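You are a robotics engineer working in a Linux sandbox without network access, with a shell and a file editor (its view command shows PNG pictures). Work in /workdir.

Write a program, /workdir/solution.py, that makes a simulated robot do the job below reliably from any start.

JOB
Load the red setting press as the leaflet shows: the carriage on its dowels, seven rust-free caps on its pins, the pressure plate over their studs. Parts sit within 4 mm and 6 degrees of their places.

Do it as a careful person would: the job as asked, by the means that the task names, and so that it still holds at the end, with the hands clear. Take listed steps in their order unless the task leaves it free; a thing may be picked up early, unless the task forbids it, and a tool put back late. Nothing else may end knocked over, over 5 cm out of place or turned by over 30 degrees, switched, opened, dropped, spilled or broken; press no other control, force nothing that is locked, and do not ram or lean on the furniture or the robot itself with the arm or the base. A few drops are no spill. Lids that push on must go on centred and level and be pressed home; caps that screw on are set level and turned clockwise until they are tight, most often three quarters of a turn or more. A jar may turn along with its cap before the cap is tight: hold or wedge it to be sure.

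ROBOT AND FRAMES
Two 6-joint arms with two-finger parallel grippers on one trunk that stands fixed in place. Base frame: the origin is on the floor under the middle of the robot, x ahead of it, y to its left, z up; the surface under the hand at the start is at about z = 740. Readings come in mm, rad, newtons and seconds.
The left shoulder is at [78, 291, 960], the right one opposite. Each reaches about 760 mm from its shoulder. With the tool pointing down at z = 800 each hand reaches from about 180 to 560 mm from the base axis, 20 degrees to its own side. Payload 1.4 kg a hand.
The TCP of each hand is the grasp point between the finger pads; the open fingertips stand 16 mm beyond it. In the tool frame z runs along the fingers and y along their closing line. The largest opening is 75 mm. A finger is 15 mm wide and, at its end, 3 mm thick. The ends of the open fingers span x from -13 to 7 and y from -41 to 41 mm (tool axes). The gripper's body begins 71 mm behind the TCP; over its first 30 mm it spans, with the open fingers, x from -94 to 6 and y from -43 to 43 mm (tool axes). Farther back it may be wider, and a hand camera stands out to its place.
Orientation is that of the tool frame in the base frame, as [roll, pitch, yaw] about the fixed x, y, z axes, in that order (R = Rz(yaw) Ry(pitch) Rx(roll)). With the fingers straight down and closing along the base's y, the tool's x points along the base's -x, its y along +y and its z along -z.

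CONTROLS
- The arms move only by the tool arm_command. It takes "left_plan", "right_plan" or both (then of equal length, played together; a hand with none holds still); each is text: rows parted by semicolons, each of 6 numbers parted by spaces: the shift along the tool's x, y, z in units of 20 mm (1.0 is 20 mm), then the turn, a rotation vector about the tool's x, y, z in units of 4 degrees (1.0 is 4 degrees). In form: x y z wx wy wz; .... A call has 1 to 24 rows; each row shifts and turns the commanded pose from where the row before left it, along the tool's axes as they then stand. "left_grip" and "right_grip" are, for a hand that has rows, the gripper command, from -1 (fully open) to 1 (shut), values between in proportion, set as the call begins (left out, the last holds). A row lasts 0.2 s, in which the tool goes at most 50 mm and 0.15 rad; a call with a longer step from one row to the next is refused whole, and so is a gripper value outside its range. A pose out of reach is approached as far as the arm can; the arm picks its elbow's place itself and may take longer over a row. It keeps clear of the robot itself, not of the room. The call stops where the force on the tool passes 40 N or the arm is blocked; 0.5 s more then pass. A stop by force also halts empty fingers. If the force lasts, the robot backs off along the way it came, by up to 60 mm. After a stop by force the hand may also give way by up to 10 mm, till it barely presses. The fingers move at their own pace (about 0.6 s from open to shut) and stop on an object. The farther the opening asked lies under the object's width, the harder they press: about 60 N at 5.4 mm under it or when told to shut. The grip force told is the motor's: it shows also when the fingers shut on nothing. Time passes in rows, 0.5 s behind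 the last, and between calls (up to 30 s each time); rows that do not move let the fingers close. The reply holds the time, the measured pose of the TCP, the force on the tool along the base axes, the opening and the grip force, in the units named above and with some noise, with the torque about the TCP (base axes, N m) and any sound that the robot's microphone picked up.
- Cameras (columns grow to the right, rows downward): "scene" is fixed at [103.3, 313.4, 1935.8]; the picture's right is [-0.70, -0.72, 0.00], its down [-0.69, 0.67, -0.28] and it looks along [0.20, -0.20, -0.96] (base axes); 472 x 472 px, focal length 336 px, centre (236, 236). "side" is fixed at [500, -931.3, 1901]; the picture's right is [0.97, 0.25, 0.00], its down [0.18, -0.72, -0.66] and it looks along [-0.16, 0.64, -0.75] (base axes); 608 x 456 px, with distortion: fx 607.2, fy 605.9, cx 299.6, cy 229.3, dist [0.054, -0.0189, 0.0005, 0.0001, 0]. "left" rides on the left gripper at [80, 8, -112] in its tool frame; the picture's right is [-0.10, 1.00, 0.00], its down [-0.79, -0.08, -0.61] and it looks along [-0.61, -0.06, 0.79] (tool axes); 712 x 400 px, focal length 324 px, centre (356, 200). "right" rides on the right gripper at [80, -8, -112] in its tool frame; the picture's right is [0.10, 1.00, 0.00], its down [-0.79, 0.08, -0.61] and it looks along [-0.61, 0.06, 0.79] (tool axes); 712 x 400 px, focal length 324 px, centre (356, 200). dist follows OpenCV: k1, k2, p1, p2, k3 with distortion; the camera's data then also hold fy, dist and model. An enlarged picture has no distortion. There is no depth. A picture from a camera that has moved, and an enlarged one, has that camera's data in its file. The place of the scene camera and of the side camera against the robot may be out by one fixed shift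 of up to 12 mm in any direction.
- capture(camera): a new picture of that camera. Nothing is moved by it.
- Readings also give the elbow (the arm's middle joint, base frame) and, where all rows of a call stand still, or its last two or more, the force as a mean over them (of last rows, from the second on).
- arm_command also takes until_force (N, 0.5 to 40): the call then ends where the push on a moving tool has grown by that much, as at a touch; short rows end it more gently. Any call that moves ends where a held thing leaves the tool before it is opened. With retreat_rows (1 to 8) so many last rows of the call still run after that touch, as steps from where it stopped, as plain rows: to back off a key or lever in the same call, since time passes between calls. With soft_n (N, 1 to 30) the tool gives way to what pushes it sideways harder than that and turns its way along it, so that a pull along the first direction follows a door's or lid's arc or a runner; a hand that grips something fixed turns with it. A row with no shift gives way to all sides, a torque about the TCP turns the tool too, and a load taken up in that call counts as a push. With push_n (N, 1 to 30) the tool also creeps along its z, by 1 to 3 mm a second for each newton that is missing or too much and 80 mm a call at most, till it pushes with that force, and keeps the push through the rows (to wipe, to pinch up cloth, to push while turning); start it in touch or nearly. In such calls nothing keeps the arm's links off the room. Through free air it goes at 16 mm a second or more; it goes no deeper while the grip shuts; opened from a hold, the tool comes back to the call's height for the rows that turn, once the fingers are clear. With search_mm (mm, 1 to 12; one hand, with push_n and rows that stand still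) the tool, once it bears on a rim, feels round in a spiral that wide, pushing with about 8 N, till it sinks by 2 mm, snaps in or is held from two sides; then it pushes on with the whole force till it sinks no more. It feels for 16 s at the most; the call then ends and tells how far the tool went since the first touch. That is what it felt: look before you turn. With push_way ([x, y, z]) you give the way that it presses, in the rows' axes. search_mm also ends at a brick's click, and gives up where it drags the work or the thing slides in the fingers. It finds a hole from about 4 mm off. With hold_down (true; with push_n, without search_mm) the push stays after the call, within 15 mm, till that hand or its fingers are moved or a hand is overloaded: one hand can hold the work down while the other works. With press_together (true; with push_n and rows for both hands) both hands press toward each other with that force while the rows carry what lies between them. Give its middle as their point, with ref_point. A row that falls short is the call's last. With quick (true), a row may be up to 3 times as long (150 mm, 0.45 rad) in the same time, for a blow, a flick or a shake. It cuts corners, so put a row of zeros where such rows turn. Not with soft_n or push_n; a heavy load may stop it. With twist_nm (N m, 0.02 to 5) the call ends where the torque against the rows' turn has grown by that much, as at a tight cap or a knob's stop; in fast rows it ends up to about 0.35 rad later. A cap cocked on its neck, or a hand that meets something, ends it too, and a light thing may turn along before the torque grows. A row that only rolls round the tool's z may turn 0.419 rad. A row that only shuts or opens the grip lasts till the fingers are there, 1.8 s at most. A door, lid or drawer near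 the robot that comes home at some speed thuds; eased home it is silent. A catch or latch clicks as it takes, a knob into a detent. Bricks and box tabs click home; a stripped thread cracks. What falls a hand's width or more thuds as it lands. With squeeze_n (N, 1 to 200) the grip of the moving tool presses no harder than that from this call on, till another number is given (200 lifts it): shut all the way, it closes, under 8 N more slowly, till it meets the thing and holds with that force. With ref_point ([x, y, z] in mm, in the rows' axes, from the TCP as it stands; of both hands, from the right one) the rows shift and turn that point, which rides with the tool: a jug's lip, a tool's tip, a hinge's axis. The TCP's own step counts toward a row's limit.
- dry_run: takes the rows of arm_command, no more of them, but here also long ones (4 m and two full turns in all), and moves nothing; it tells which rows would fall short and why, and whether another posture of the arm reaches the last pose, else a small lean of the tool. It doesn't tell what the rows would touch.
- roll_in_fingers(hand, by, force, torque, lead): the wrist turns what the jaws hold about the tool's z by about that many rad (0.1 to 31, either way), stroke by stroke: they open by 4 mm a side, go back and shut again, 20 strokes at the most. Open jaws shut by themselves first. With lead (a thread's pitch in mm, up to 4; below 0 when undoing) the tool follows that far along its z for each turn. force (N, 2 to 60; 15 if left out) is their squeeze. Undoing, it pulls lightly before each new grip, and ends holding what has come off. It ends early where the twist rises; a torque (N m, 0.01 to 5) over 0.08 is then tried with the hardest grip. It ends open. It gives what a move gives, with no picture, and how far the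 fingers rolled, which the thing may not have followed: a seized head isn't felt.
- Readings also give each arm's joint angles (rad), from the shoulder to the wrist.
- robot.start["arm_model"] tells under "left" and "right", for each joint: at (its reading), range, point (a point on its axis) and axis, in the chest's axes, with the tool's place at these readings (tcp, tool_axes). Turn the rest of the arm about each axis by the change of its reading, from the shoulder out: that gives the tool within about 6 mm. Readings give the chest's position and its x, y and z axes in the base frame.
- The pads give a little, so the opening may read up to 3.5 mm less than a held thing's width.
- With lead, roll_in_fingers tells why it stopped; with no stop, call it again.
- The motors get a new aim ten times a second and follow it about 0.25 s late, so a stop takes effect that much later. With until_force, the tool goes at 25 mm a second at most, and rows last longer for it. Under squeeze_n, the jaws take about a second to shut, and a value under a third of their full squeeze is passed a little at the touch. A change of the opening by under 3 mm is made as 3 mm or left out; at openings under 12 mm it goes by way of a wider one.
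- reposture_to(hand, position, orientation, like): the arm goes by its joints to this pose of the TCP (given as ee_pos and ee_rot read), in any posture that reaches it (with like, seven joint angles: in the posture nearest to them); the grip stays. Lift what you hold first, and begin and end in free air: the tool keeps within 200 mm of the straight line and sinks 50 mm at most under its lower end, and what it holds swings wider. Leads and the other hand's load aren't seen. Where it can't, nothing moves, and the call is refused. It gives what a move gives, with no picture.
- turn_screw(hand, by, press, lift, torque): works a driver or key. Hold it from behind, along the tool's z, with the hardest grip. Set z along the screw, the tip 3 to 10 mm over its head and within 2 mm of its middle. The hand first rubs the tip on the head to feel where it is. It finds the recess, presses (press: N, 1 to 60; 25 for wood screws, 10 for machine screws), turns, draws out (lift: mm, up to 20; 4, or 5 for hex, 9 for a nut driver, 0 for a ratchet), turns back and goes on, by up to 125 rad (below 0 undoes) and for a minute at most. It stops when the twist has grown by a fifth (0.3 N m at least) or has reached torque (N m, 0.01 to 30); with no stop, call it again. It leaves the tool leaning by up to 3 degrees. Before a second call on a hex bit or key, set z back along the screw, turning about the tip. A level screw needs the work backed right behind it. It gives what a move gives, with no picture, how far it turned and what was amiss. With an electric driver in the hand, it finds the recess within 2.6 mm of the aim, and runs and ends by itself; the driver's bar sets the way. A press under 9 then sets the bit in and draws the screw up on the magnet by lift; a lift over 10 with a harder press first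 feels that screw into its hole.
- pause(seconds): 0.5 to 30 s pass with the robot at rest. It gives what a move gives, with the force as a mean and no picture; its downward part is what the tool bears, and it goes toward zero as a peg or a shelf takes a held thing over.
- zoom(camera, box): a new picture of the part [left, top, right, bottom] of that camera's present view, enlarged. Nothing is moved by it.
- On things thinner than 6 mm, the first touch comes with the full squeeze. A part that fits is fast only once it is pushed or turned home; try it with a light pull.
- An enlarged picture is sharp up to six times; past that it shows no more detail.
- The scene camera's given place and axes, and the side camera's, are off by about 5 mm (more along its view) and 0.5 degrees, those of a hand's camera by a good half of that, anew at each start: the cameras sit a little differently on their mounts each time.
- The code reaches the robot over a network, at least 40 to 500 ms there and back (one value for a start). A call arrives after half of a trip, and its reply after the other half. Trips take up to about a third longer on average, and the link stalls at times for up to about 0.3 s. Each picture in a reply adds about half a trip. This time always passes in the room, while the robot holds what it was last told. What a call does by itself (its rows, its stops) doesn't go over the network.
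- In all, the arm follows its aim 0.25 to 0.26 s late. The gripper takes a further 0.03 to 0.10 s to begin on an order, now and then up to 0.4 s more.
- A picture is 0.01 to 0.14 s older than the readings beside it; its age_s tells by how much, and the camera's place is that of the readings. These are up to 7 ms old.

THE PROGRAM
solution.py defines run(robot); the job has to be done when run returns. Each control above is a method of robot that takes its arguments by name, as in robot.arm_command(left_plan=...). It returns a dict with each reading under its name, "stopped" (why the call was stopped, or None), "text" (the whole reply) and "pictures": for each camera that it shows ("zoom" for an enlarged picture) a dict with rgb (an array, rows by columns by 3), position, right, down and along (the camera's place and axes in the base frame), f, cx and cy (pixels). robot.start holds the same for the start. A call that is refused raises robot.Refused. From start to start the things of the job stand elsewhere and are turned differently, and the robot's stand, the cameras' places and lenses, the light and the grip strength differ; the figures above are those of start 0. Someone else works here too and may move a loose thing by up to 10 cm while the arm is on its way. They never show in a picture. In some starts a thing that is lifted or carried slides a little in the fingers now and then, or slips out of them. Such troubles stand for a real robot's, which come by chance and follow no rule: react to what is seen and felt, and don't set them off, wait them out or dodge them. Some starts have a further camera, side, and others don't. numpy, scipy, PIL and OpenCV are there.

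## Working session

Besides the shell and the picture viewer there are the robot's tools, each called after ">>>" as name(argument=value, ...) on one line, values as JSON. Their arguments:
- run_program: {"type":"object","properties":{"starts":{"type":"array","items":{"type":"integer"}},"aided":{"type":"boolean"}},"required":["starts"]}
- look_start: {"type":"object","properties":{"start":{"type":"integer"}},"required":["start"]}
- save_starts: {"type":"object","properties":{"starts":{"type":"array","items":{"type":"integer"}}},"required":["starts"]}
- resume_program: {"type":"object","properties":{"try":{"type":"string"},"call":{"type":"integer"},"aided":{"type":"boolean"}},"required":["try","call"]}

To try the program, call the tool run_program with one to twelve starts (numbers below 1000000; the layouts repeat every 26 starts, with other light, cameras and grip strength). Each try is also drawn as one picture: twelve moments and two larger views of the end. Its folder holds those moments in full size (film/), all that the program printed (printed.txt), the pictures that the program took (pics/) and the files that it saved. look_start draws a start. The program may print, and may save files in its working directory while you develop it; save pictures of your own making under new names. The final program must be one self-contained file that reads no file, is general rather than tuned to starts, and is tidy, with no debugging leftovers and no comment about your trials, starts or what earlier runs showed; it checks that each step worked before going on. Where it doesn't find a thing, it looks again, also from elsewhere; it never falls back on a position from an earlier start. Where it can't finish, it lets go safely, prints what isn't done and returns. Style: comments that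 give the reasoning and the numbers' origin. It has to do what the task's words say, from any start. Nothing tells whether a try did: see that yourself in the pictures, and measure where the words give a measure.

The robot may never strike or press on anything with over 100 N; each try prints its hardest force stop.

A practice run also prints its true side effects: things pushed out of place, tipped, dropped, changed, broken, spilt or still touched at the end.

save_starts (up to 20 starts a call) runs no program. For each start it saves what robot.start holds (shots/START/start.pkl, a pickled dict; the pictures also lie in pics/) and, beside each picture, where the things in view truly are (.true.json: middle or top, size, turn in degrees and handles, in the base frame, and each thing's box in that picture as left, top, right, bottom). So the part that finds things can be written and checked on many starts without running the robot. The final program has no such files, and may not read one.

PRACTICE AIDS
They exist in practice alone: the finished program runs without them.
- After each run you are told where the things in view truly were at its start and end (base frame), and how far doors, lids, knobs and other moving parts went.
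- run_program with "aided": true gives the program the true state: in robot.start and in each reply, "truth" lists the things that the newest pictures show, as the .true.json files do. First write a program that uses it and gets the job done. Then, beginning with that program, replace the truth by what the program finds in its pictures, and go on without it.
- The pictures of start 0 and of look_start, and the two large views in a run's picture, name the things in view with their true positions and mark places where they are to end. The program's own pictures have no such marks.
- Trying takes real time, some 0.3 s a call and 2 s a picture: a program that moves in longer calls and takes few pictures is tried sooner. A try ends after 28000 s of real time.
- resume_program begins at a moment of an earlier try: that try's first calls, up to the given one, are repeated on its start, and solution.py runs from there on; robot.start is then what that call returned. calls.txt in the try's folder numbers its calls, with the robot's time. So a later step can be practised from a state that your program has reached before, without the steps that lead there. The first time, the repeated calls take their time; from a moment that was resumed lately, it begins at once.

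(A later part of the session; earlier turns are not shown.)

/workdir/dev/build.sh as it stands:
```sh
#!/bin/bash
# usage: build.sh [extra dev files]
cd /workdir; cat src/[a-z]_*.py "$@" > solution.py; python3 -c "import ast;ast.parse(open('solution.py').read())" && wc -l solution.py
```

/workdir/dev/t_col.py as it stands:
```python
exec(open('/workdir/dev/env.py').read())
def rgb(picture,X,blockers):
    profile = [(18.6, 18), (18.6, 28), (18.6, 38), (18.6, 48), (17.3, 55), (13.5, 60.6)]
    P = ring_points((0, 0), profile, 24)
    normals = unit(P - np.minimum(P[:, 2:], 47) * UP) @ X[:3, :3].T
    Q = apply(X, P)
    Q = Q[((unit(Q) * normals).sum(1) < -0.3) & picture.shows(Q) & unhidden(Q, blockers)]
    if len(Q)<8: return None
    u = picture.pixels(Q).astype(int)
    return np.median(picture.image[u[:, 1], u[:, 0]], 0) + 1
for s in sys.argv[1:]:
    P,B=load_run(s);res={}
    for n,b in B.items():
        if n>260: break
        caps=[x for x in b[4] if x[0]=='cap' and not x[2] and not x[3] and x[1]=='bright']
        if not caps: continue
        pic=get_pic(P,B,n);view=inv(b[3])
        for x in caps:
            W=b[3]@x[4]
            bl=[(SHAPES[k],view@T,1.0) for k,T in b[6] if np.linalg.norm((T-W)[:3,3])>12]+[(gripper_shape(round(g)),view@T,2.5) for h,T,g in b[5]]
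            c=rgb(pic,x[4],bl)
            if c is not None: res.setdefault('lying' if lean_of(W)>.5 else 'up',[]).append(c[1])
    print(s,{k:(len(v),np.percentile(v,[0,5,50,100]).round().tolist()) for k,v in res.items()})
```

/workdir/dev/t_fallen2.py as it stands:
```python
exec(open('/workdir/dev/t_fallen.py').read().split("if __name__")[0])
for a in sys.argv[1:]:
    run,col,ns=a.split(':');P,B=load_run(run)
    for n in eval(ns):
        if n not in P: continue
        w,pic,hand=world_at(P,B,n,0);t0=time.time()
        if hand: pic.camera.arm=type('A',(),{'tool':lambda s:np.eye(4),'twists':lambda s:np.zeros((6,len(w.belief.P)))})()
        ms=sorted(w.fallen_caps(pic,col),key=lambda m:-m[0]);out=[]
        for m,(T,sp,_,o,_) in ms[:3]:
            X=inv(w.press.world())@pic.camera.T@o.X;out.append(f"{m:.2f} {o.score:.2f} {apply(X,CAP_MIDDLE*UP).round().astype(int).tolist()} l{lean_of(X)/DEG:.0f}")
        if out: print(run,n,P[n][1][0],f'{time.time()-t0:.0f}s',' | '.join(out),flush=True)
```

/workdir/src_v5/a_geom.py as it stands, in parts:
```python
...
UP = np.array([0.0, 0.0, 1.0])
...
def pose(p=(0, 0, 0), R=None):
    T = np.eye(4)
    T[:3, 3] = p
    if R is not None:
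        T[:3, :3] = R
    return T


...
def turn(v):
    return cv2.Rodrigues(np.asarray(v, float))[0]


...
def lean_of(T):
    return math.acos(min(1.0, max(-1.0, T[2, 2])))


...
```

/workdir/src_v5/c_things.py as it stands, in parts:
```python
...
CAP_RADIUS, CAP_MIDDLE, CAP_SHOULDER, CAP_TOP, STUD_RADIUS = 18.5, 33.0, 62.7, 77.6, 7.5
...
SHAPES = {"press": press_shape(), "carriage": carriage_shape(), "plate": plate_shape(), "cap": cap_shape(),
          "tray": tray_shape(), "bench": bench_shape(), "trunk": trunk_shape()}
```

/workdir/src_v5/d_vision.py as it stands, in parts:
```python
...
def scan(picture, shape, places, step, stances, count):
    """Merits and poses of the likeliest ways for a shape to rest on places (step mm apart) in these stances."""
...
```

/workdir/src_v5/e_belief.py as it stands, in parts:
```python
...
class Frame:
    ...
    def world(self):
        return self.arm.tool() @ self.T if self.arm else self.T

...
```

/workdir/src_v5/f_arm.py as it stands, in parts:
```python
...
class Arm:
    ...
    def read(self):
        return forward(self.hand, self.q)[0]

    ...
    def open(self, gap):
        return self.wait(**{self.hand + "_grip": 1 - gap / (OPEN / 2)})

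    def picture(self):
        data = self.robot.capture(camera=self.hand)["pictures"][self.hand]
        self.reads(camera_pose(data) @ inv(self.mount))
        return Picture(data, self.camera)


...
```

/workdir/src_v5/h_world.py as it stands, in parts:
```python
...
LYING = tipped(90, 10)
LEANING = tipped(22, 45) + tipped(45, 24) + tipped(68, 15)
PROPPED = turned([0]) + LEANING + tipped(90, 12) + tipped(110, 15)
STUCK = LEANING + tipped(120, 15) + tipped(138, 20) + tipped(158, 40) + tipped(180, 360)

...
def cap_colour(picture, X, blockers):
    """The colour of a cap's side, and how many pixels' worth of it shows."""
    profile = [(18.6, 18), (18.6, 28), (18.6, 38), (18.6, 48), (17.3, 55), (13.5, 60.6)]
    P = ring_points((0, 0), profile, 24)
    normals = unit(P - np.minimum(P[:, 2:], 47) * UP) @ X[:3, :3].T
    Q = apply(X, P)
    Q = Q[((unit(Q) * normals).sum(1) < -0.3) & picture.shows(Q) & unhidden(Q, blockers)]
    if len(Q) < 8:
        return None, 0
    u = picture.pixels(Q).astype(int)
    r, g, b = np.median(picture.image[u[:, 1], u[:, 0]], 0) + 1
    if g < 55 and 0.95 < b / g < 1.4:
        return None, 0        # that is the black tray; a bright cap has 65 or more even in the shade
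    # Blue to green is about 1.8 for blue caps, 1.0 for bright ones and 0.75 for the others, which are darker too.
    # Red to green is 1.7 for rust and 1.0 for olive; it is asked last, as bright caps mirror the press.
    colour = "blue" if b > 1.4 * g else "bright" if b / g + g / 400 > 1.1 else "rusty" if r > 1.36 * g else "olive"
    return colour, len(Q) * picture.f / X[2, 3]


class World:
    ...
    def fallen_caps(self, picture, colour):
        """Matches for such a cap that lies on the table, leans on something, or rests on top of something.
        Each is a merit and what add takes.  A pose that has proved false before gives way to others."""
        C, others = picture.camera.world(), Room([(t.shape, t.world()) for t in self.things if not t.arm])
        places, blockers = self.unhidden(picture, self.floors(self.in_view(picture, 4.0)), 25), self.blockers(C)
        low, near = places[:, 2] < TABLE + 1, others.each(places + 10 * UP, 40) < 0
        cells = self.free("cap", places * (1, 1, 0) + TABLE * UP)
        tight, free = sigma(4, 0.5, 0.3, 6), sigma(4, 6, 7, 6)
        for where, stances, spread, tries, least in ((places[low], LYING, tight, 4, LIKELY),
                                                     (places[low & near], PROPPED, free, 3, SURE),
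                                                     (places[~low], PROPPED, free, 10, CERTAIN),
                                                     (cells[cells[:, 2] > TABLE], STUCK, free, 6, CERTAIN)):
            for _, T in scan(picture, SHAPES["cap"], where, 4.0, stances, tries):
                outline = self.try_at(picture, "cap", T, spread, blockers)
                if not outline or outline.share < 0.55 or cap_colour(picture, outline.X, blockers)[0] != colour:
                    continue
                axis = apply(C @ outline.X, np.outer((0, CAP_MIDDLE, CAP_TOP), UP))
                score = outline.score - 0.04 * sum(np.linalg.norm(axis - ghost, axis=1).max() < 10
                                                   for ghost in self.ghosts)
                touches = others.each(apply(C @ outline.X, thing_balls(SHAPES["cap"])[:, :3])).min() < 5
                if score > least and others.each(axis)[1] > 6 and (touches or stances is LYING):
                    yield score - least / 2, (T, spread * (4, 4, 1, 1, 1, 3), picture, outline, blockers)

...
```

View /tmp/a.png

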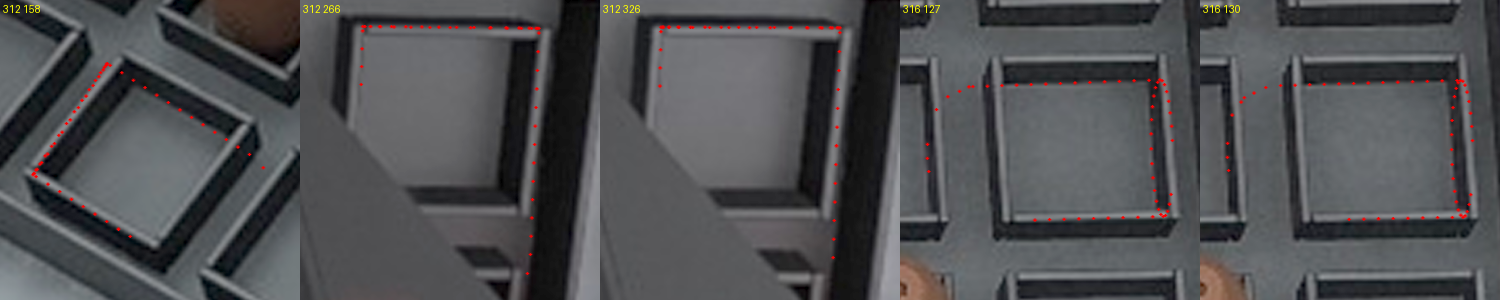

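```bash
cd /workdir; sed -e 's/return np.median(picture.image\[u\[:, 1\], u\[:, 0\]\], 0) + 1/v=picture.image[u[:, 1], u[:, 0]][:,1];return [0,(np.median(v),np.percentile(v,85),np.percentile(v,85)\/np.percentile(picture.image[::4,::4,1],90)*100)]/' -e 's/np.percentile(v,\[0,5,50,100\])/np.percentile(v,[0,5,50],axis=0).T/' dev/t_col.py > dev/t_col2.py; timeout 570 python3 dev/t_col2.py 312 314 316 319 321 323 325 329 297 293 290 286 284 281 277 276 274 267 266 263 2>&1 | cut -c1-220
```

```text
312 {'up': (64, [[85.0, 88.0, 96.0], [88.0, 99.0, 126.0], [57.0, 68.0, 86.0]])}
314 {'up': (32, [[76.0, 92.0, 120.0], [85.0, 110.0, 151.0], [52.0, 71.0, 92.0]])}
316 {'up': (41, [[81.0, 87.0, 108.0], [90.0, 101.0, 141.0], [65.0, 68.0, 94.0]]), 'lying': (4, [[119.0, 119.0, 125.0], [175.0, 181.0, 221.0], [112.0, 115.0, 137.0]])}
319 {'up': (46, [[74.0, 81.0, 109.0], [97.0, 101.0, 128.0], [42.0, 44.0, 83.0]])}
321 {'up': (61, [[79.0, 82.0, 106.0], [103.0, 104.0, 130.0], [72.0, 74.0, 88.0]])}
323 {'up': (74, [[88.0, 94.0, 113.0], [102.0, 109.0, 144.0], [61.0, 69.0, 89.0]])}
325 {'up': (36, [[81.0, 93.0, 122.0], [110.0, 123.0, 156.0], [73.0, 77.0, 91.0]])}
329 {'up': (26, [[80.0, 93.0, 114.0], [114.0, 116.0, 146.0], [62.0, 67.0, 86.0]])}
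297 {'up': (66, [[107.0, 116.0, 131.0], [121.0, 127.0, 165.0], [59.0, 69.0, 88.0]]), 'lying': (3, [[125.0, 129.0, 174.0], [181.0, 186.0, 239.0], [97.0, 99.0, 119.0]])}
293 {'up': (66, [[49.0, 68.0, 112.0], [108.0, 117.0, 146.0], [57.0, 69.0, 86.0]])}
290 {'up': (37, [[71.0, 80.0, 91.0], [85.0, 93.0, 125.0], [67.0, 70.0, 95.0]])}
286 {'up': (61, [[62.0, 69.0, 85.0], [75.0, 83.0, 113.0], [54.0, 61.0, 87.0]])}
284 {'up': (78, [[97.0, 101.0, 127.0], [111.0, 117.0, 158.0], [60.0, 68.0, 90.0]])}
281 {'up': (53, [[75.0, 91.0, 112.0], [109.0, 115.0, 147.0], [67.0, 73.0, 90.0]])}
277 {'up': (26, [[93.0, 96.0, 121.0], [113.0, 116.0, 164.0], [62.0, 64.0, 87.0]])}
276 {'up': (59, [[86.0, 93.0, 115.0], [105.0, 114.0, 157.0], [61.0, 69.0, 92.0]])}
274 {'up': (35, [[79.0, 86.0, 113.0], [103.0, 115.0, 145.0], [68.0, 74.0, 86.0]])}
267 {'up': (120, [[86.0, 91.0, 114.0], [110.0, 124.0, 139.0], [54.0, 61.0, 80.0]]), 'lying': (17, [[33.0, 42.0, 102.0], [59.0, 59.0, 110.0], [35.0, 35.0, 60.0]])}
266 {'up': (45, [[71.0, 83.0, 100.0], [88.0, 96.0, 125.0], [64.0, 65.0, 94.0]])}
263 {'up': (41, [[83.0, 90.0, 111.0], [104.0, 114.0, 138.0], [64.0, 71.0, 86.0]])}
```

```bash
cd /workdir; python3 - <<'EOF'
f='src/h_world.py'
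s=open(f).read()
old='''    if g < 55 and 0.95 < b / g < 1.4:
        return None, 0        # that is the black tray; a bright cap has 65 or more even in the shade
'''
new='''    # The black tray has a green of up to 70.  A bright cap has 65 or more even in the shade, and 115 on its side.
    if g < 55 + 35 * math.sin(lean_of(picture.camera.world() @ X)) and 0.95 < b / g < 1.4:
        return None, 0
'''
assert old in s
s=s.replace(old,new);open(f,'w').write(s)
EOF
timeout 560 python3 dev/t_ghost.py '312:bright:[158,266,326]:(-100,-290,48)' '316:bright:[127,130]:(3,-324,50)'; grep -n "pic1[34][0-9]\|pic15[0-2]" runs/028_start316/log.txt | cut -c1-150; sed -n '/\[354\]/,/\[460\]/p' runs/028_start316/log.txt | cut -c1-170
```

```text
316 130 0.34 0.65 [-169, -525, 19] l90 [ 97. 110. 138. 183. 247.] pic [ 93. 156. 163.]
221:[331]   pic131 right press12:0.92/0.6/1 carri24:0.89/0.3/1 olive18:0.84/0.8/0 olive19:0.80/0.8/0 rusty20:0.83/0.6/0 blue21:0.81/0.6/0 brigh23:0.84
222:[333]   pic132 right press12:0.91/0.4/2 carri24:0.90/0.2/0 olive18:0.85/0.7/0 olive19:0.84/0.8/0 rusty20:0.87/0.6/0 blue21:0.85/0.7/0 brigh23:0.90
225:[335]   pic133 right press12:0.94/0.1/4 olive17:0.87/0.3/1 olive18:0.80/0.4/0 rusty20:0.86/0.7/1 brigh23:0.80/0.2/0 | no:  
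228:[357]   pic150 right  | no: cap:0.56/1.0/4 
229:[359]   pic151 right  | no: cap:0.55/1.0/2 
230:[362]   pic152 right  | no: cap:0.46/0.9/9 MISSED brigh26
[354]   found brigh26 0.65 [-168.3 -525.2   18.4] yaw -145.7 lean 90.0
[354] plan brigh26 [-168.3 -525.2   18.4] yaw -145.7 lean 90.0 cost 33.1 right SIDE0 tilt -18 head 34 relay [ -76.2 -427.3] lean 90
[357]   pic150 right  | no: cap:0.56/1.0/4 
[359]   pic151 right  | no: cap:0.55/1.0/2 
[362]   pic152 right  | no: cap:0.46/0.9/9 MISSED brigh26
[362] inspected brigh26 False [-168.3 -525.2   18.4] yaw -145.7 lean 90.0 TRUE bright [269.0, -253.0, 758.0] y-54.0 t89
[362] TROUBLE the cap is not where it was
[364]   pic153 right press12:0.82/0.2/7 | no:  
[401]   pic186 left press12:0.80/0.3/3 olive18:0.85/0.3/0 rusty20:0.89/0.6/0 | no: car:0.96/0.1/1 
[407]   pic187 right rusty20:0.86/0.7/1 | no: pre:0.97/0.1/1 
[407]   found brigh27 0.62 [-231.8  148.9    0. ] yaw 0.3 lean 0.0
[407] plan brigh27 [-231.8  148.9    0. ] yaw 0.3 lean 0.0 cost 1.3 left  tilt 25 head 130 direct
[412]   pic188 left press12:0.84/0.3/4 carri24:0.93/0.3/3 brigh16:0.94/0.5/0 olive19:0.82/0.9/1 blue21:0.85/0.6/0 | no: cap:0.14/1.0/1 MISSED brigh27
[412] inspected brigh27 False [-231.8  148.9    0. ] yaw 0.3 lean 0.0 TRUE olive  [411.0, 304.0, 826.0] y-68.0 t0
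[412] TROUBLE the cap is not where it was
[414]   pic189 left press12:0.86/0.2/2 carri24:0.93/0.3/7 brigh16:0.94/0.5/0 olive17:0.92/0.4/0 olive19:0.80/0.9/0 blue21:0.86/0.5/0 | no:  
[450]   pic222 left press12:0.80/0.3/2 carri24:0.96/0.1/1 olive18:0.86/0.3/1 rusty20:0.87/0.6/0 | no:  
[450]   found brigh28 0.83 [-218.3 -560.1   18.4] yaw -147.9 lean 90.0
[450] plan brigh28 [-218.3 -560.1   18.4] yaw -147.9 lean 90.0 cost 5.2 right  tilt -15 head 35 direct
[455]   pic223 right rusty20:0.87/0.6/1 brigh28:0.74/1.0/1 | no:  
[455] inspected brigh28 True [-218.5 -558.6   18.5] yaw 35.5 lean 89.9 TRUE bright [269.0, -253.0, 758.0] y-54.0 t89
[455] plan brigh28 [-218.5 -558.6   18.5] yaw 35.5 lean 89.9 cost 5.1 right  tilt -15 head 35 direct
[455] take brigh28
[456]     right rows 5 {'right_grip': 0.36} F [-0.6 -0.4 -0.3] gap 24.1 
[458]   pic224 right brigh28:0.75/1.0/2 | no:  
[462]   pic225 right brigh28:0.70/0.8/0 | no:  
[465]   pic226 right brigh28:0.73/0.7/1 | no:  
[467]     right rows 5 {'right_grip': 1.0} F [-1.2 -0.8  0.9] gap 14.2 
[470]   pic227 right brigh28:0.72/0.6/0 | no:  
[470] set_down brigh28
[472]     LEAD [ 2.6  0.9 12.2] [ 1.9 -1.3 -0.1] [ 63.4  44.5  80.  -18.2 -23.    7.7]
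[473]     LEAD [ 2.9  0.8 16.4] [ 2.4 -1.6 -0.2] [ 63.4  44.3  81.1 -18.9 -22.5   7.7]
[474]     LEAD [ 2.7  1.1 15.4] [ 2.4 -1.3 -0.4] [ 63.3  43.6  81.6 -19.7 -22.3   7.5]
[475]   pic228 right brigh28:0.87/0.5/2 | no: pre:0.95/0.1/12 
[476]     LEAD [ 3.5  1.1 12.5] [ 2.  -1.1 -0.2] [ 63.2  47.9  83.  -25.1 -22.4   7.9]
[477]     LEAD [ 2.3  0.9 12.7] [ 2.1 -1.1 -0.3] [ 63.2  47.9  83.2 -24.7 -22.2   8. ]
[478]   pic229 right brigh28:0.89/0.5/0 press12:0.88/0.1/10 olive18:0.84/0.4/0 olive19:0.88/0.4/0 brigh23:0.91/0.2/0 | no:  
[479]     LEAD [ 3.3  0.8 15.4] [ 2.3 -1.3 -0.5] [ 62.9  47.3  83.6 -25.2 -22.1   8.3]
[480]     LEAD [ 3.   0.8 14.9] [ 2.1 -1.4 -0.4] [ 63.   47.1  83.7 -25.3 -22.5   8.6]
[481]   pic230 right brigh28:0.83/0.5/0 press12:0.94/0.1/3 olive18:0.86/0.4/1 olive19:0.87/0.4/1 brigh23:0.91/0.2/0 | no:  
[482]     LEAD [ 3.4  1.8 13.2] [ 2.3 -1.3 -0.3] [ 62.9  52.   84.6 -31.3 -22.5   8.2]
[483]     LEAD [ 3.2  1.1 12.8] [ 2.1 -1.  -0.3] [ 63.2  52.1  85.3 -32.3 -22.7   8.2]
[484]   pic231 right brigh28:0.89/0.5/0 press12:0.82/0.2/6 olive18:0.80/0.6/2 olive19:0.83/0.5/0 blue21:0.86/0.2/0 | no:  
[485]     LEAD [ 3.2  1.7 13.5] [ 1.8 -1.1 -0.2] [ 63.2  52.   85.2 -31.9 -22.7   8.7]
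[486]     LEAD [ 3.3  1.6 13.5] [ 1.9 -1.1 -0.2] [ 63.4  51.9  85.1 -31.3 -22.6   8.5]
[488]   pic232 right brigh28:0.92/0.5/0 press12:0.85/0.2/2 olive18:0.79/0.7/0 olive19:0.85/0.5/0 blue21:0.86/0.2/0 | no:  
[490]     LEAD [ 2.9  1.9 12. ] [ 2.  -1.1  0.1] [ 63.3  53.1  84.9 -32.2 -22.8   8.6]
[491]     LEAD [ 2.3  2.2 12.2] [ 2.1 -1.  -0.1] [ 63.2  53.1  85.1 -32.5 -22.4   8.3]
[492]     LEAD [ 2.1  2.3 12.4] [ 2.1 -1.  -0.1] [ 63.3  53.   85.1 -32.5 -22.6   8.5]
[494]   pic233 right brigh28:0.91/0.5/0 press12:0.85/0.2/2 olive18:0.76/0.7/0 olive19:0.80/0.5/0 blue21:0.83/0.3/0 | no:  
[497]     LEAD [ 2.   1.9 12.2] [ 2.3 -0.9 -0.4] [ 63.3  53.1  85.1 -32.5 -22.5   8.4]
[498]   pic234 right brigh28:0.91/0.5/0 press12:0.86/0.2/1 olive18:0.76/0.7/0 olive19:0.81/0.6/0 blue21:0.83/0.3/0 | no:  
[499]     LEAD [ 2.4  1.4 12.6] [ 2.  -0.8 -0.2] [ 63.3  53.3  85.  -32.9 -22.9   8.6]
[500]     LEAD [ 2.4  1.7 13.6] [ 2.  -1.  -0.2] [ 63.3  53.1  85.1 -32.6 -22.7   8.8]
[501]     LEAD [ 2.7  1.6 13.7] [ 1.9 -1.1 -0.1] [ 63.4  53.   85.2 -32.5 -22.8   8.8]
[502]     right rows 5 {'right_grip': 0.36} F [ 0.2  0.2 -0.8] gap 24.1 
[503]   pic235 right press12:0.86/0.2/6 olive18:0.80/0.6/0 olive19:0.81/0.5/0 blue21:0.91/0.2/0 brigh23:0.96/0.2/0 brigh28:0.88/0.6/2 | no:  
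[505]   set [-1.8 -0.2 -0.2] yaw 39.9 lean 0.3 tilt 76 head 40
[509]   pic236 right press12:0.85/0.5/2 carri24:0.95/0.2/3 brigh16:0.89/0.2/0 olive18:0.88/1.0/1 olive19:0.85/0.7/0 blue21:0.83/0.4/0 brigh23:0.86/0.4/0 brigh28:0.89/0.9/
[509] inspected brigh28 True [-44.6 -25.4  47.6] yaw 39.9 lean 0.6 TRUE bright [411.0, 255.0, 826.0] y-47.0 t0
[509] plan plate15 [116.9 329.7  -1.2] yaw 0.4 lean 0.2 cost 0.9 left  tilt 35 head 20 direct
[516]   pic237 left plate15:0.93/1.0/4 | no: pre:0.97/0.1/3 
[516] inspected plate15 True [116.9 329.7  -1.1] yaw 0.4 lean 0.2 TRUE pressu [571.0, 607.0, 758.0] y-90.0 t0
[516] plan plate15 [116.9 329.7  -1.1] yaw 0.4 lean 0.2 cost 0.8 left  tilt 35 head 20 direct
[516] take plate15
[517]     left rows 5 {'left_grip': -0.17333333333333334} F [ 2.4  1.6 -0.1] gap 44.3 
[519]   pic238 left plate15:0.92/0.6/3 | no: pre:0.98/0.1/2 
[522]   pic239 left plate15:0.85/0.8/2 | no: pre:0.99/0.1/1 
[524]   pic240 left press12:0.98/0.1/1 plate15:0.81/0.9/1 | no:  
[527]     left rows 5 {'left_grip': 1.0} F [1.8 0.1 1.6] gap 29.1 
[530]   pic241 left plate15:0.74/0.8/0 | no: pre:0.99/0.1/3 
[530] set_down plate15
[533]   pic242 left plate15:0.82/0.8/6 press12:0.84/0.2/1 rusty20:0.93/0.2/0 brigh28:0.90/0.2/0 | no: cap:0.75/0.1/0 cap:0.72/0.1/0 
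[533]   SLID plate15 [ 1.  -0.   0.5] [-1.3  0.1 -1.9] gap 29.1
[535]   pic243 left plate15:0.82/0.8/0 press12:0.81/0.2/2 brigh16:0.63/0.1/0 brigh28:0.90/0.1/0 | no: cap:0.69/0.1/0 
[539]   pic244 left plate15:0.86/0.7/0 press12:0.78/0.2/1 brigh16:0.84/0.3/0 olive17:0.85/0.2/0 olive19:0.88/0.2/0 brigh28:0.81/0.4/1 | no:  
[540]     left rows 5 {'left_grip': -0.17333333333333334} F [ 0.7 -0.6 -0.9] gap 44.1 
[541]   pic245 left press12:0.79/0.2/5 plate15:0.85/0.7/4 brigh16:0.86/0.2/1 olive17:0.84/0.2/0 olive19:0.84/0.2/0 brigh28:0.86/0.4/0 | no:  
[542]   set [ 0.3  0.7 -0.9] yaw -59.8 lean 0.4 tilt 36 head -42
[544]   pic246 left press12:0.88/0.4/2 plate15:0.94/0.8/1 brigh16:0.74/0.2/0 olive18:0.72/0.2/0 olive19:0.75/0.3/1 rusty20:0.86/0.6/0 brigh23:0.73/0.2/1 brigh28:0.77/0.4/
[544] inspected plate15 True [ -0.1   0.2 109.8] yaw -59.7 lean 0.1 TRUE pressu [455.0, 280.0, 867.0] y-150.0 t0
[546] lead pct [ 3.  10.8 18.9 20.9]
```

```bash
cd /workdir; python3 - <<'EOF'
f='src/h_world.py'
s=open(f).read()
old='''            for _, T in scan(picture, SHAPES["cap"], where, 4.0, stances, tries):
'''
new='''            guesses = [T for _, T in scan(picture, SHAPES["cap"], where, 4.0, stances, tries)]
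            for T in guesses + [T @ END_FOR_END for T in guesses if stances is LYING]:
'''
assert old in s
s=s.replace(old,new)
old='''STUCK = LEANING'''
new='''END_FOR_END = pose(2 * CAP_MIDDLE * UP, turn([math.pi, 0, 0]))        # the coarse search may mistake a cap's ends
STUCK = LEANING'''
s=s.replace(old,new)
a=s.index('END_FOR_END = ');b=s.index('STUCK = ');c=s.index('\n',b)+1
s=s[:a]+s[b:c]+s[a:b]+s[c:]
open(f,'w').write(s)
EOF
sed -n 26,34p src/h_world.py; timeout 560 python3 dev/t_fallen2.py '316:bright:range(115,131)' '316:bright:[150,151,152,153,222,223]'; python3 dev/pics.py 316 130 150 153 222 raw
```

```text
         "cap": Kind(8, CAP_RADIUS, 3.0, turned([0]), LIKELY)}
# A cap that has slipped out may lie on the table, rest on or against something, or stick in a cell of the tray.
LYING = tipped(90, 10)
LEANING = tipped(22, 45) + tipped(45, 24) + tipped(68, 15)
PROPPED = turned([0]) + LEANING + tipped(90, 12) + tipped(110, 15)
STUCK = LEANING + tipped(120, 15) + tipped(138, 20) + tipped(158, 40) + tipped(180, 360)
END_FOR_END = pose(2 * CAP_MIDDLE * UP, turn([math.pi, 0, 0]))        # the coarse search may mistake a cap's ends


316 130 f 6s 0.54 0.85 [-192, -542, 17] l90 | 0.34 0.65 [-196, -543, 20] l90
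316 150 r 8s 0.36 0.67 [-196, -541, 18] l90
316 151 r 5s 0.48 0.79 [-193, -541, 18] l90
316 222 l 16s 0.54 0.85 [-191, -544, 17] l90 | 0.52 0.83 [-192, -537, 20] l90 | 0.51 0.82 [-192, -537, 20] l90
316 223 r 12s 0.42 0.73 [-192, -539, 19] l90
```

View /tmp/a.png

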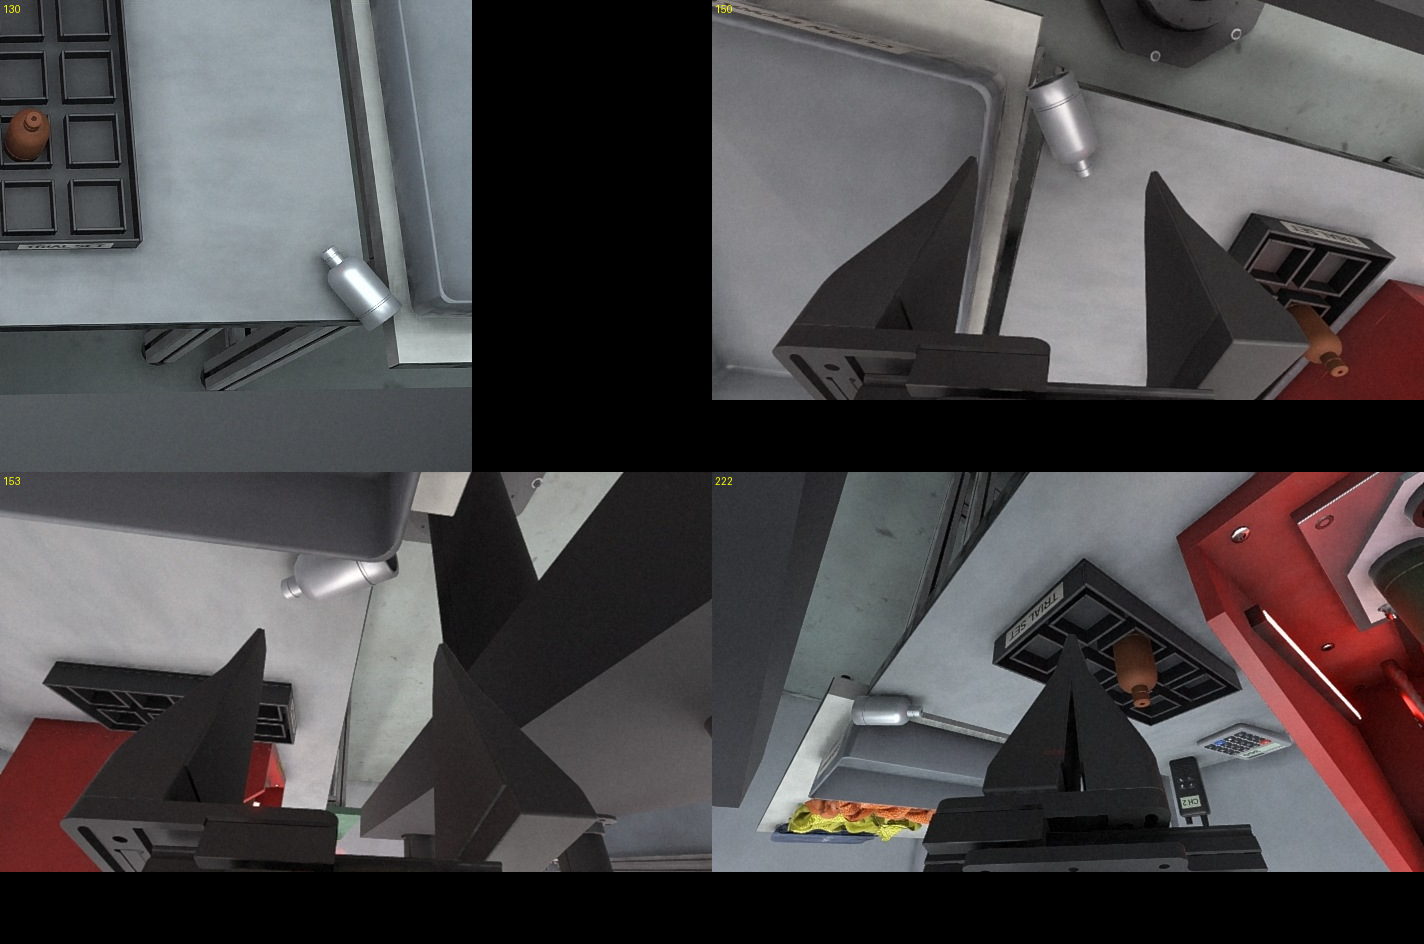

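```bash
cd /workdir; awk 'length>120' src/*.py; dev/build.sh dev/x_debug.py; python3 -c "print([(s,s%26) for s in (339,341,343,344,346,348,350,352)])"
```

```text
1975 solution.py
[(339, 1), (341, 3), (343, 5), (344, 6), (346, 8), (348, 10), (350, 12), (352, 14)]
```

>>> run_program(starts=[339,341,343,344,346,348,350,352], aided=true)

```text
start 339: the program ran to its end; ended at 668 s after 374 calls; force stops 0; side effects: none; picture: runs/029_start339/film.png
truly, at the start (base frame, mm): setting carriage middle [405.0, 390.0, 769.0], turned 173.0 degrees; blue datum cap middle [556.0, -56.0, 779.0], turned -82.0 degrees; olive trial cap middle [329.0, 139.0, 779.0], turned 137.0 degrees; bright trial cap middle [335.0, -176.0, 779.0], turned -123.0 degrees; olive trial cap middle [443.0, -56.0, 779.0], turned 88.0 degrees; bright trial cap middle [499.0, -302.0, 779.0], turned -165.0 degrees; olive trial cap middle [662.0, -90.0, 779.0], turned -110.0 degrees; bright trial cap middle [323.0, 4.0, 779.0], turned 57.0 degrees; pressure plate middle [588.0, 446.0, 758.0], turned -77.0 degrees; laundry crate middle [500.0, -595.0, 775.0], turned -90.0 degrees; corroded trial cap middle [459.0, -114.0, 785.0], turned -90.0 degrees; trial tray middle [490.0, -146.0, 755.0], turned -90.0 degrees
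truly, at the end (base frame, mm): setting carriage middle [505.0, 129.0, 803.0], turned -90.0 degrees; blue datum cap middle [505.0, 128.0, 826.0], turned -123.0 degrees; olive trial cap middle [547.0, 154.0, 826.0], turned 77.0 degrees; bright trial cap middle [504.0, 179.0, 826.0], turned -95.0 degrees; olive trial cap middle [503.0, 79.0, 826.0], turned 38.0 degrees; bright trial cap middle [499.0, -302.0, 779.0], turned -165.0 degrees; olive trial cap middle [461.0, 153.0, 826.0], turned -81.0 degrees; bright trial cap middle [547.0, 104.0, 826.0], turned 136.0 degrees; pressure plate middle [588.0, 446.0, 758.0], turned -77.0 degrees
Stopped: there is no hold for the cap. Not in place: the bright cap of pin 4, the pressure plate.
MB 367 real 930 cpu 170

start 341: the program ran to its end; ended at 726 s after 386 calls; force stops 0; side effects: none; picture: runs/029_start341/film.png
truly, at the start (base frame, mm): setting carriage middle [360.0, 410.0, 769.0], turned 74.0 degrees; blue datum cap middle [650.0, -140.0, 779.0], turned -9.0 degrees; olive trial cap middle [309.0, -156.0, 779.0], turned -113.0 degrees; bright trial cap middle [441.0, -145.0, 779.0], turned 172.0 degrees; olive trial cap middle [608.0, -293.0, 779.0], turned -47.0 degrees; bright trial cap middle [278.0, -222.0, 779.0], turned 97.0 degrees; olive trial cap middle [430.0, -357.0, 779.0], turned -170.0 degrees; bright trial cap middle [654.0, -207.0, 779.0], turned 60.0 degrees; pressure plate middle [557.0, 330.0, 758.0], turned -62.0 degrees; corroded trial cap middle [408.0, -213.0, 785.0], turned -90.0 degrees; trial tray middle [440.0, -245.0, 755.0], turned -90.0 degrees; laundry crate middle [450.0, -695.0, 775.0], turned -90.0 degrees
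truly, at the end (base frame, mm): setting carriage middle [455.0, 29.0, 803.0], turned -90.0 degrees; blue datum cap middle [453.0, 29.0, 826.0], turned -59.0 degrees; olive trial cap middle [498.0, 55.0, 826.0], turned -84.0 degrees; bright trial cap middle [410.0, 5.0, 826.0], turned 92.0 degrees; olive trial cap middle [410.0, 54.0, 826.0], turned 2.0 degrees; bright trial cap middle [497.0, 4.0, 826.0], turned 126.0 degrees; olive trial cap middle [453.0, -21.0, 826.0], turned -80.0 degrees; bright trial cap middle [455.0, 78.0, 826.0], turned 59.0 degrees; pressure plate middle [453.0, 28.0, 867.0], turned -90.0 degrees
The press is loaded.
MB 350 real 929 cpu 154

start 343: the program ran to its end; ended at 663 s after 372 calls; force stops 0; side effects: none; picture: runs/029_start343/film.png
truly, at the start (base frame, mm): setting carriage middle [296.0, 558.0, 769.0], turned -11.0 degrees; blue datum cap middle [478.0, 151.0, 779.0], turned 124.0 degrees; olive trial cap middle [279.0, 419.0, 779.0], turned -164.0 degrees; bright trial cap middle [235.0, 211.0, 779.0], turned 28.0 degrees; olive trial cap middle [636.0, 117.0, 779.0], turned 53.0 degrees; bright trial cap middle [505.0, -67.0, 779.0], turned -14.0 degrees; olive trial cap middle [369.0, -111.0, 779.0], turned -159.0 degrees; bright trial cap middle [602.0, 45.0, 779.0], turned -177.0 degrees; pressure plate middle [481.0, 669.0, 758.0], turned -15.0 degrees; laundry crate middle [400.0, -395.0, 775.0], turned -90.0 degrees; corroded trial cap middle [358.0, 87.0, 785.0], turned -90.0 degrees; trial tray middle [390.0, 55.0, 755.0], turned -90.0 degrees; two-way radio middle [790.0, -120.0, 832.0], turned -105.0 degrees
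truly, at the end (base frame, mm): setting carriage middle [405.0, 330.0, 803.0], turned -90.0 degrees; olive trial cap middle [404.0, 280.0, 826.0], turned 76.0 degrees; bright trial cap middle [362.0, 305.0, 826.0], turned 80.0 degrees; olive trial cap middle [361.0, 354.0, 826.0], turned -8.0 degrees; bright trial cap middle [448.0, 304.0, 826.0], turned -27.0 degrees; olive trial cap middle [447.0, 354.0, 826.0], turned -88.0 degrees; bright trial cap middle [405.0, 380.0, 826.0], turned 173.0 degrees; pressure plate middle [404.0, 329.0, 867.0], turned -91.0 degrees
The press is loaded.
MB 359 real 914 cpu 156

start 344: the program ran to its end; ended at 1038 s after 466 calls; force stops 0; side effects: none; picture: runs/029_start344/film.png
truly, at the start (base frame, mm): setting carriage middle [473.0, 319.0, 769.0], turned 105.0 degrees; blue datum cap middle [397.0, -90.0, 779.0], turned 19.0 degrees; olive trial cap middle [381.0, -442.0, 779.0], turned -172.0 degrees; bright trial cap middle [778.0, -354.0, 779.0], turned -46.0 degrees; olive trial cap middle [462.0, -443.0, 779.0], turned 159.0 degrees; bright trial cap middle [384.0, 23.0, 779.0], turned 92.0 degrees; olive trial cap middle [536.0, -414.0, 779.0], turned 97.0 degrees; bright trial cap middle [753.0, -229.0, 779.0], turned -31.0 degrees; pressure plate middle [719.0, 239.0, 758.0], turned -99.0 degrees; corroded trial cap middle [508.0, -263.0, 785.0], turned -90.0 degrees; trial tray middle [540.0, -295.0, 755.0], turned -90.0 degrees
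truly, at the end (base frame, mm): setting carriage middle [556.0, -20.0, 803.0], turned -90.0 degrees; olive trial cap middle [511.0, 3.0, 826.0], turned 177.0 degrees; bright trial cap middle [511.0, -45.0, 826.0], turned -83.0 degrees; olive trial cap middle [554.0, -71.0, 826.0], turned -120.0 degrees; bright trial cap middle [598.0, -46.0, 826.0], turned 121.0 degrees; olive trial cap middle [597.0, 4.0, 826.0], turned 176.0 degrees; bright trial cap middle [555.0, 28.0, 826.0], turned -22.0 degrees; pressure plate middle [554.0, -21.0, 867.0], turned -150.0 degrees
The press is loaded.
MB 377 real 1160 cpu 194

start 346: the program ran to its end; ended at 814 s after 417 calls; force stops 0; side effects: none; picture: runs/029_start346/film.png
truly, at the start (base frame, mm): setting carriage middle [361.0, 502.0, 769.0], turned -67.0 degrees; blue datum cap middle [646.0, -207.0, 779.0], turned 55.0 degrees; olive trial cap middle [332.0, -261.0, 779.0], turned 131.0 degrees; bright trial cap middle [535.0, -294.0, 779.0], turned 144.0 degrees; olive trial cap middle [329.0, 146.0, 779.0], turned -51.0 degrees; bright trial cap middle [291.0, -41.0, 779.0], turned 111.0 degrees; olive trial cap middle [284.0, 24.0, 779.0], turned 7.0 degrees; bright trial cap middle [279.0, -153.0, 779.0], turned -134.0 degrees; pressure plate middle [578.0, 381.0, 758.0], turned -111.0 degrees; corroded trial cap middle [408.0, -113.0, 785.0], turned -90.0 degrees; trial tray middle [440.0, -145.0, 755.0], turned -90.0 degrees
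truly, at the end (base frame, mm): setting carriage middle [456.0, 130.0, 803.0], turned -90.0 degrees; olive trial cap middle [411.0, 155.0, 826.0], turned -110.0 degrees; bright trial cap middle [412.0, 107.0, 826.0], turned -167.0 degrees; olive trial cap middle [455.0, 82.0, 826.0], turned -121.0 degrees; bright trial cap middle [498.0, 105.0, 826.0], turned 162.0 degrees; olive trial cap middle [499.0, 155.0, 826.0], turned 97.0 degrees; bright trial cap middle [455.0, 180.0, 826.0], turned -84.0 degrees; pressure plate middle [455.0, 131.0, 867.0], turned -150.0 degrees
The press is loaded.
MB 408 real 1038 cpu 172

start 348: the program ran to its end; ended at 771 s after 378 calls; force stops 0; side effects: none; picture: runs/029_start348/film.png
truly, at the start (base frame, mm): setting carriage middle [319.0, 540.0, 769.0], turned -82.0 degrees; blue datum cap middle [235.0, 68.0, 779.0], turned -113.0 degrees; olive trial cap middle [387.0, 54.0, 779.0], turned 170.0 degrees; bright trial cap middle [265.0, 213.0, 779.0], turned 108.0 degrees; olive trial cap middle [484.0, -208.0, 779.0], turned -93.0 degrees; bright trial cap middle [406.0, -170.0, 779.0], turned -37.0 degrees; olive trial cap middle [327.0, -193.0, 779.0], turned 66.0 degrees; bright trial cap middle [551.0, 58.0, 779.0], turned 75.0 degrees; pressure plate middle [500.0, 530.0, 758.0], turned 92.0 degrees; laundry crate middle [400.0, -495.0, 775.0], turned -90.0 degrees; corroded trial cap middle [358.0, -13.0, 785.0], turned -90.0 degrees; trial tray middle [390.0, -45.0, 755.0], turned -90.0 degrees
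truly, at the end (base frame, mm): setting carriage middle [406.0, 230.0, 803.0], turned -90.0 degrees; blue datum cap middle [404.0, 230.0, 826.0], turned -32.0 degrees; olive trial cap middle [363.0, 253.0, 826.0], turned 140.0 degrees; bright trial cap middle [405.0, 279.0, 826.0], turned -163.0 degrees; olive trial cap middle [406.0, 179.0, 826.0], turned -2.0 degrees; bright trial cap middle [449.0, 205.0, 826.0], turned 45.0 degrees; olive trial cap middle [447.0, 255.0, 826.0], turned 80.0 degrees; bright trial cap middle [362.0, 204.0, 826.0], turned 56.0 degrees; pressure plate middle [405.0, 229.0, 867.0], turned 31.0 degrees
The press is loaded.
MB 361 real 981 cpu 148

start 350: the program ran to its end; ended at 777 s after 382 calls; force stops 0; side effects: none; picture: runs/029_start350/film.png
truly, at the start (base frame, mm): setting carriage middle [414.0, 392.0, 769.0], turned -4.0 degrees; blue datum cap middle [585.0, -325.0, 779.0], turned -69.0 degrees; olive trial cap middle [345.0, -55.0, 779.0], turned 41.0 degrees; bright trial cap middle [522.0, -351.0, 779.0], turned -89.0 degrees; olive trial cap middle [467.0, -230.0, 785.0], turned -89.0 degrees; bright trial cap middle [517.0, -89.0, 779.0], turned 112.0 degrees; olive trial cap middle [394.0, -315.0, 779.0], turned -118.0 degrees; bright trial cap middle [713.0, -121.0, 779.0], turned -109.0 degrees; pressure plate middle [610.0, 357.0, 758.0], turned -74.0 degrees; laundry crate middle [500.0, -645.0, 775.0], turned -90.0 degrees; corroded trial cap middle [466.0, -167.0, 785.0], turned -89.0 degrees; trial tray middle [498.0, -198.0, 755.0], turned -89.0 degrees
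truly, at the end (base frame, mm): setting carriage middle [506.0, 80.0, 803.0], turned -90.0 degrees; blue datum cap middle [504.0, 79.0, 826.0], turned -48.0 degrees; olive trial cap middle [547.0, 104.0, 826.0], turned 53.0 degrees; bright trial cap middle [548.0, 55.0, 826.0], turned -97.0 degrees; olive trial cap middle [505.0, 30.0, 826.0], turned -107.0 degrees; bright trial cap middle [505.0, 130.0, 826.0], turned 53.0 degrees; olive trial cap middle [461.0, 105.0, 826.0], turned -7.0 degrees; bright trial cap middle [463.0, 55.0, 826.0], turned -119.0 degrees; pressure plate middle [505.0, 79.0, 867.0], turned -90.0 degrees
The press is loaded.
MB 317 real 940 cpu 143

start 352: the program ran to its end; ended at 810 s after 406 calls; force stops 0; side effects: none; picture: runs/029_start352/film.png
truly, at the start (base frame, mm): setting carriage middle [413.0, 333.0, 769.0], turned 62.0 degrees; blue datum cap middle [747.0, -216.0, 779.0], turned 105.0 degrees; olive trial cap middle [464.0, -419.0, 779.0], turned -102.0 degrees; bright trial cap middle [345.0, -145.0, 779.0], turned -117.0 degrees; olive trial cap middle [347.0, -9.0, 779.0], turned -77.0 degrees; bright trial cap middle [539.0, -153.0, 779.0], turned 51.0 degrees; olive trial cap middle [426.0, -358.0, 779.0], turned -102.0 degrees; bright trial cap middle [728.0, -154.0, 779.0], turned -66.0 degrees; pressure plate middle [622.0, 326.0, 758.0], turned -155.0 degrees; corroded trial cap middle [458.0, -213.0, 785.0], turned -90.0 degrees; trial tray middle [490.0, -245.0, 755.0], turned -90.0 degrees
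truly, at the end (base frame, mm): setting carriage middle [505.0, 30.0, 803.0], turned -90.0 degrees; olive trial cap middle [505.0, -20.0, 826.0], turned -100.0 degrees; bright trial cap middle [548.0, 6.0, 826.0], turned -98.0 degrees; olive trial cap middle [547.0, 56.0, 826.0], turned -108.0 degrees; bright trial cap middle [505.0, 79.0, 826.0], turned -12.0 degrees; olive trial cap middle [462.0, 54.0, 826.0], turned -5.0 degrees; bright trial cap middle [463.0, 5.0, 826.0], turned -98.0 degrees; pressure plate middle [504.0, 29.0, 867.0], turned 150.0 degrees
The press is loaded.
MB 391 real 1063 cpu 240
```

```bash
cd /workdir; grep -n "found\|plan brigh\|inspected brigh\|TROUBLE" runs/029_start339/log.txt | cut -c1-160 | head -48; ls runs/029_start339
```

```text
1:[24]   found tray13 0.87 [ -13.9 -278.2    0. ] yaw -0.1 lean 0.0
2:[24]   found carri14 0.85 [-100.4  261.9    0.9] yaw -97.1 lean 0.0
3:[24]   found plate15 0.97 [ 84.2 318.6   0.1] yaw 13.3 lean 0.0
4:[24]   found brigh16 0.63 [213.1 536.    0. ] yaw -0.5 lean 0.0
5:[24]   found olive17 0.91 [-177.     9.3   -0. ] yaw -0.5 lean 0.0
6:[24]   found olive18 0.90 [ 158.7 -221.6   -0. ] yaw -0.5 lean 0.0
7:[24]   found rusty19 0.84 [ -46.5 -245.7    6. ] yaw -0.5 lean 0.0
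8:[24]   found olive20 0.81 [ -62.1 -187.4   -0. ] yaw -0.5 lean 0.0
9:[24]   found brigh21 0.78 [-171.2 -308.7   -0. ] yaw -0.5 lean 0.0
10:[24]   found blue22 0.77 [  51.6 -187.4   -0. ] yaw -0.5 lean 0.0
11:[24]   found brigh23 0.77 [-183.4 -126.9   -0. ] yaw -0.5 lean 0.0
127:[250] plan brigh16 [213.  535.9   0. ] yaw 0.3 lean 0.0 cost inf
128:[250] plan brigh21 [-171.3 -308.8   -0. ] yaw 0.3 lean 0.0 cost 0.4 left  tilt 30 head -60 direct
129:[250] plan brigh23 [-183.3 -127.     0.1] yaw 0.3 lean 0.0 cost 0.3 left  tilt 30 head -100 direct
131:[257] inspected brigh23 True [-183.2 -127.     0.1] yaw 0.3 lean 0.0 TRUE bright [323.0, 4.0, 779.0] y57.0 t0
132:[257] plan brigh23 [-183.2 -127.     0.1] yaw 0.3 lean 0.0 cost 0.3 left  tilt 30 head -100 direct
148:[288] inspected brigh23 True [ 43.2 -26.1  47.8] yaw 80.2 lean 0.7 TRUE bright [547.0, 104.0, 826.0] y136.0 t0
149:[288] plan brigh16 [213.  535.9   0. ] yaw 0.3 lean 0.0 cost inf
150:[288] plan brigh21 [-171.3 -308.9    0. ] yaw 0.3 lean 0.0 cost 0.3 left  tilt 30 head -60 direct
152:[291] inspected brigh21 True [-171.3 -308.9    0.1] yaw 0.3 lean 0.0 TRUE bright [335.0, -176.0, 779.0] y-123.0 t0
153:[291] plan brigh21 [-171.3 -308.9    0.1] yaw 0.3 lean 0.0 cost 0.3 left  tilt 30 head -60 direct
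171:[325] inspected brigh21 True [-1.1 49.8 48.2] yaw 30.5 lean 0.3 TRUE bright [504.0, 179.0, 826.0] y-95.0 t0
172:[325] plan brigh16 [212.9 536.    0. ] yaw 0.3 lean 0.0 cost inf
174:[328] inspected brigh16 True [213.1 535.9   0.1] yaw 0.3 lean 0.0 TRUE settin [816.0, 533.0, 873.0] y-82.0 t0
175:[328] plan brigh16 [213.1 535.9   0.1] yaw 0.3 lean 0.0 cost inf
176:[328] TROUBLE there is no hold for the cap
177:[328] plan brigh16 [213.1 535.9   0.1] yaw 0.3 lean 0.0 cost inf
179:[331] inspected brigh16 True [213.1 535.9   0.1] yaw 0.3 lean 0.0 TRUE settin [816.0, 533.0, 873.0] y-82.0 t0
180:[331] plan brigh16 [213.1 535.9   0.1] yaw 0.3 lean 0.0 cost inf
181:[331] TROUBLE there is no hold for the cap
182:[331] plan brigh16 [213.1 535.9   0.1] yaw 0.3 lean 0.0 cost inf
184:[333] inspected brigh16 True [213.1 535.9   0.1] yaw 0.3 lean 0.0 TRUE settin [816.0, 533.0, 873.0] y-82.0 t0
185:[333] plan brigh16 [213.1 535.9   0.1] yaw 0.3 lean 0.0 cost inf
186:[333] TROUBLE there is no hold for the cap
187:[333] plan brigh16 [213.1 535.9   0.1] yaw 0.3 lean 0.0 cost inf
190:[338] inspected brigh16 True [213.  535.8   0.3] yaw 0.3 lean 0.0 TRUE settin [816.0, 533.0, 873.0] y-82.0 t0
191:[338] plan brigh16 [213.  535.8   0.3] yaw 0.3 lean 0.0 cost inf
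192:[338] TROUBLE there is no hold for the cap
193:[338] plan brigh16 [213.  535.8   0.3] yaw 0.3 lean 0.0 cost inf
195:[341] inspected brigh16 True [213.  535.7   0.3] yaw 0.4 lean 0.0 TRUE settin [816.0, 533.0, 873.0] y-82.0 t0
196:[341] plan brigh16 [213.  535.7   0.3] yaw 0.4 lean 0.0 cost inf
197:[341] TROUBLE there is no hold for the cap
198:[341] plan brigh16 [213.  535.7   0.3] yaw 0.4 lean 0.0 cost inf
200:[343] inspected brigh16 True [213.1 535.8   0.3] yaw 0.4 lean 0.0 TRUE settin [816.0, 533.0, 873.0] y-82.0 t0
201:[343] plan brigh16 [213.1 535.8   0.3] yaw 0.4 lean 0.0 cost inf
202:[343] TROUBLE there is no hold for the cap
203:[343] plan brigh16 [213.1 535.8   0.3] yaw 0.4 lean 0.0 cost inf
205:[345] inspected brigh16 True [213.1 535.8   0.3] yaw 0.4 lean 0.0 TRUE settin [816.0, 533.0, 873.0] y-82.0 t0
ba.pkl
calls.txt
film
film.png
log.txt
pics
pics.pkl
printed.txt
solution.py
state328.pkl
state331.pkl
state333.pkl
state338.pkl
state341.pkl
state343.pkl
state345.pkl
state347.pkl
state349.pkl
state354.pkl
state357.pkl
state359.pkl
state361.pkl
state363.pkl
state365.pkl
state370.pkl
```

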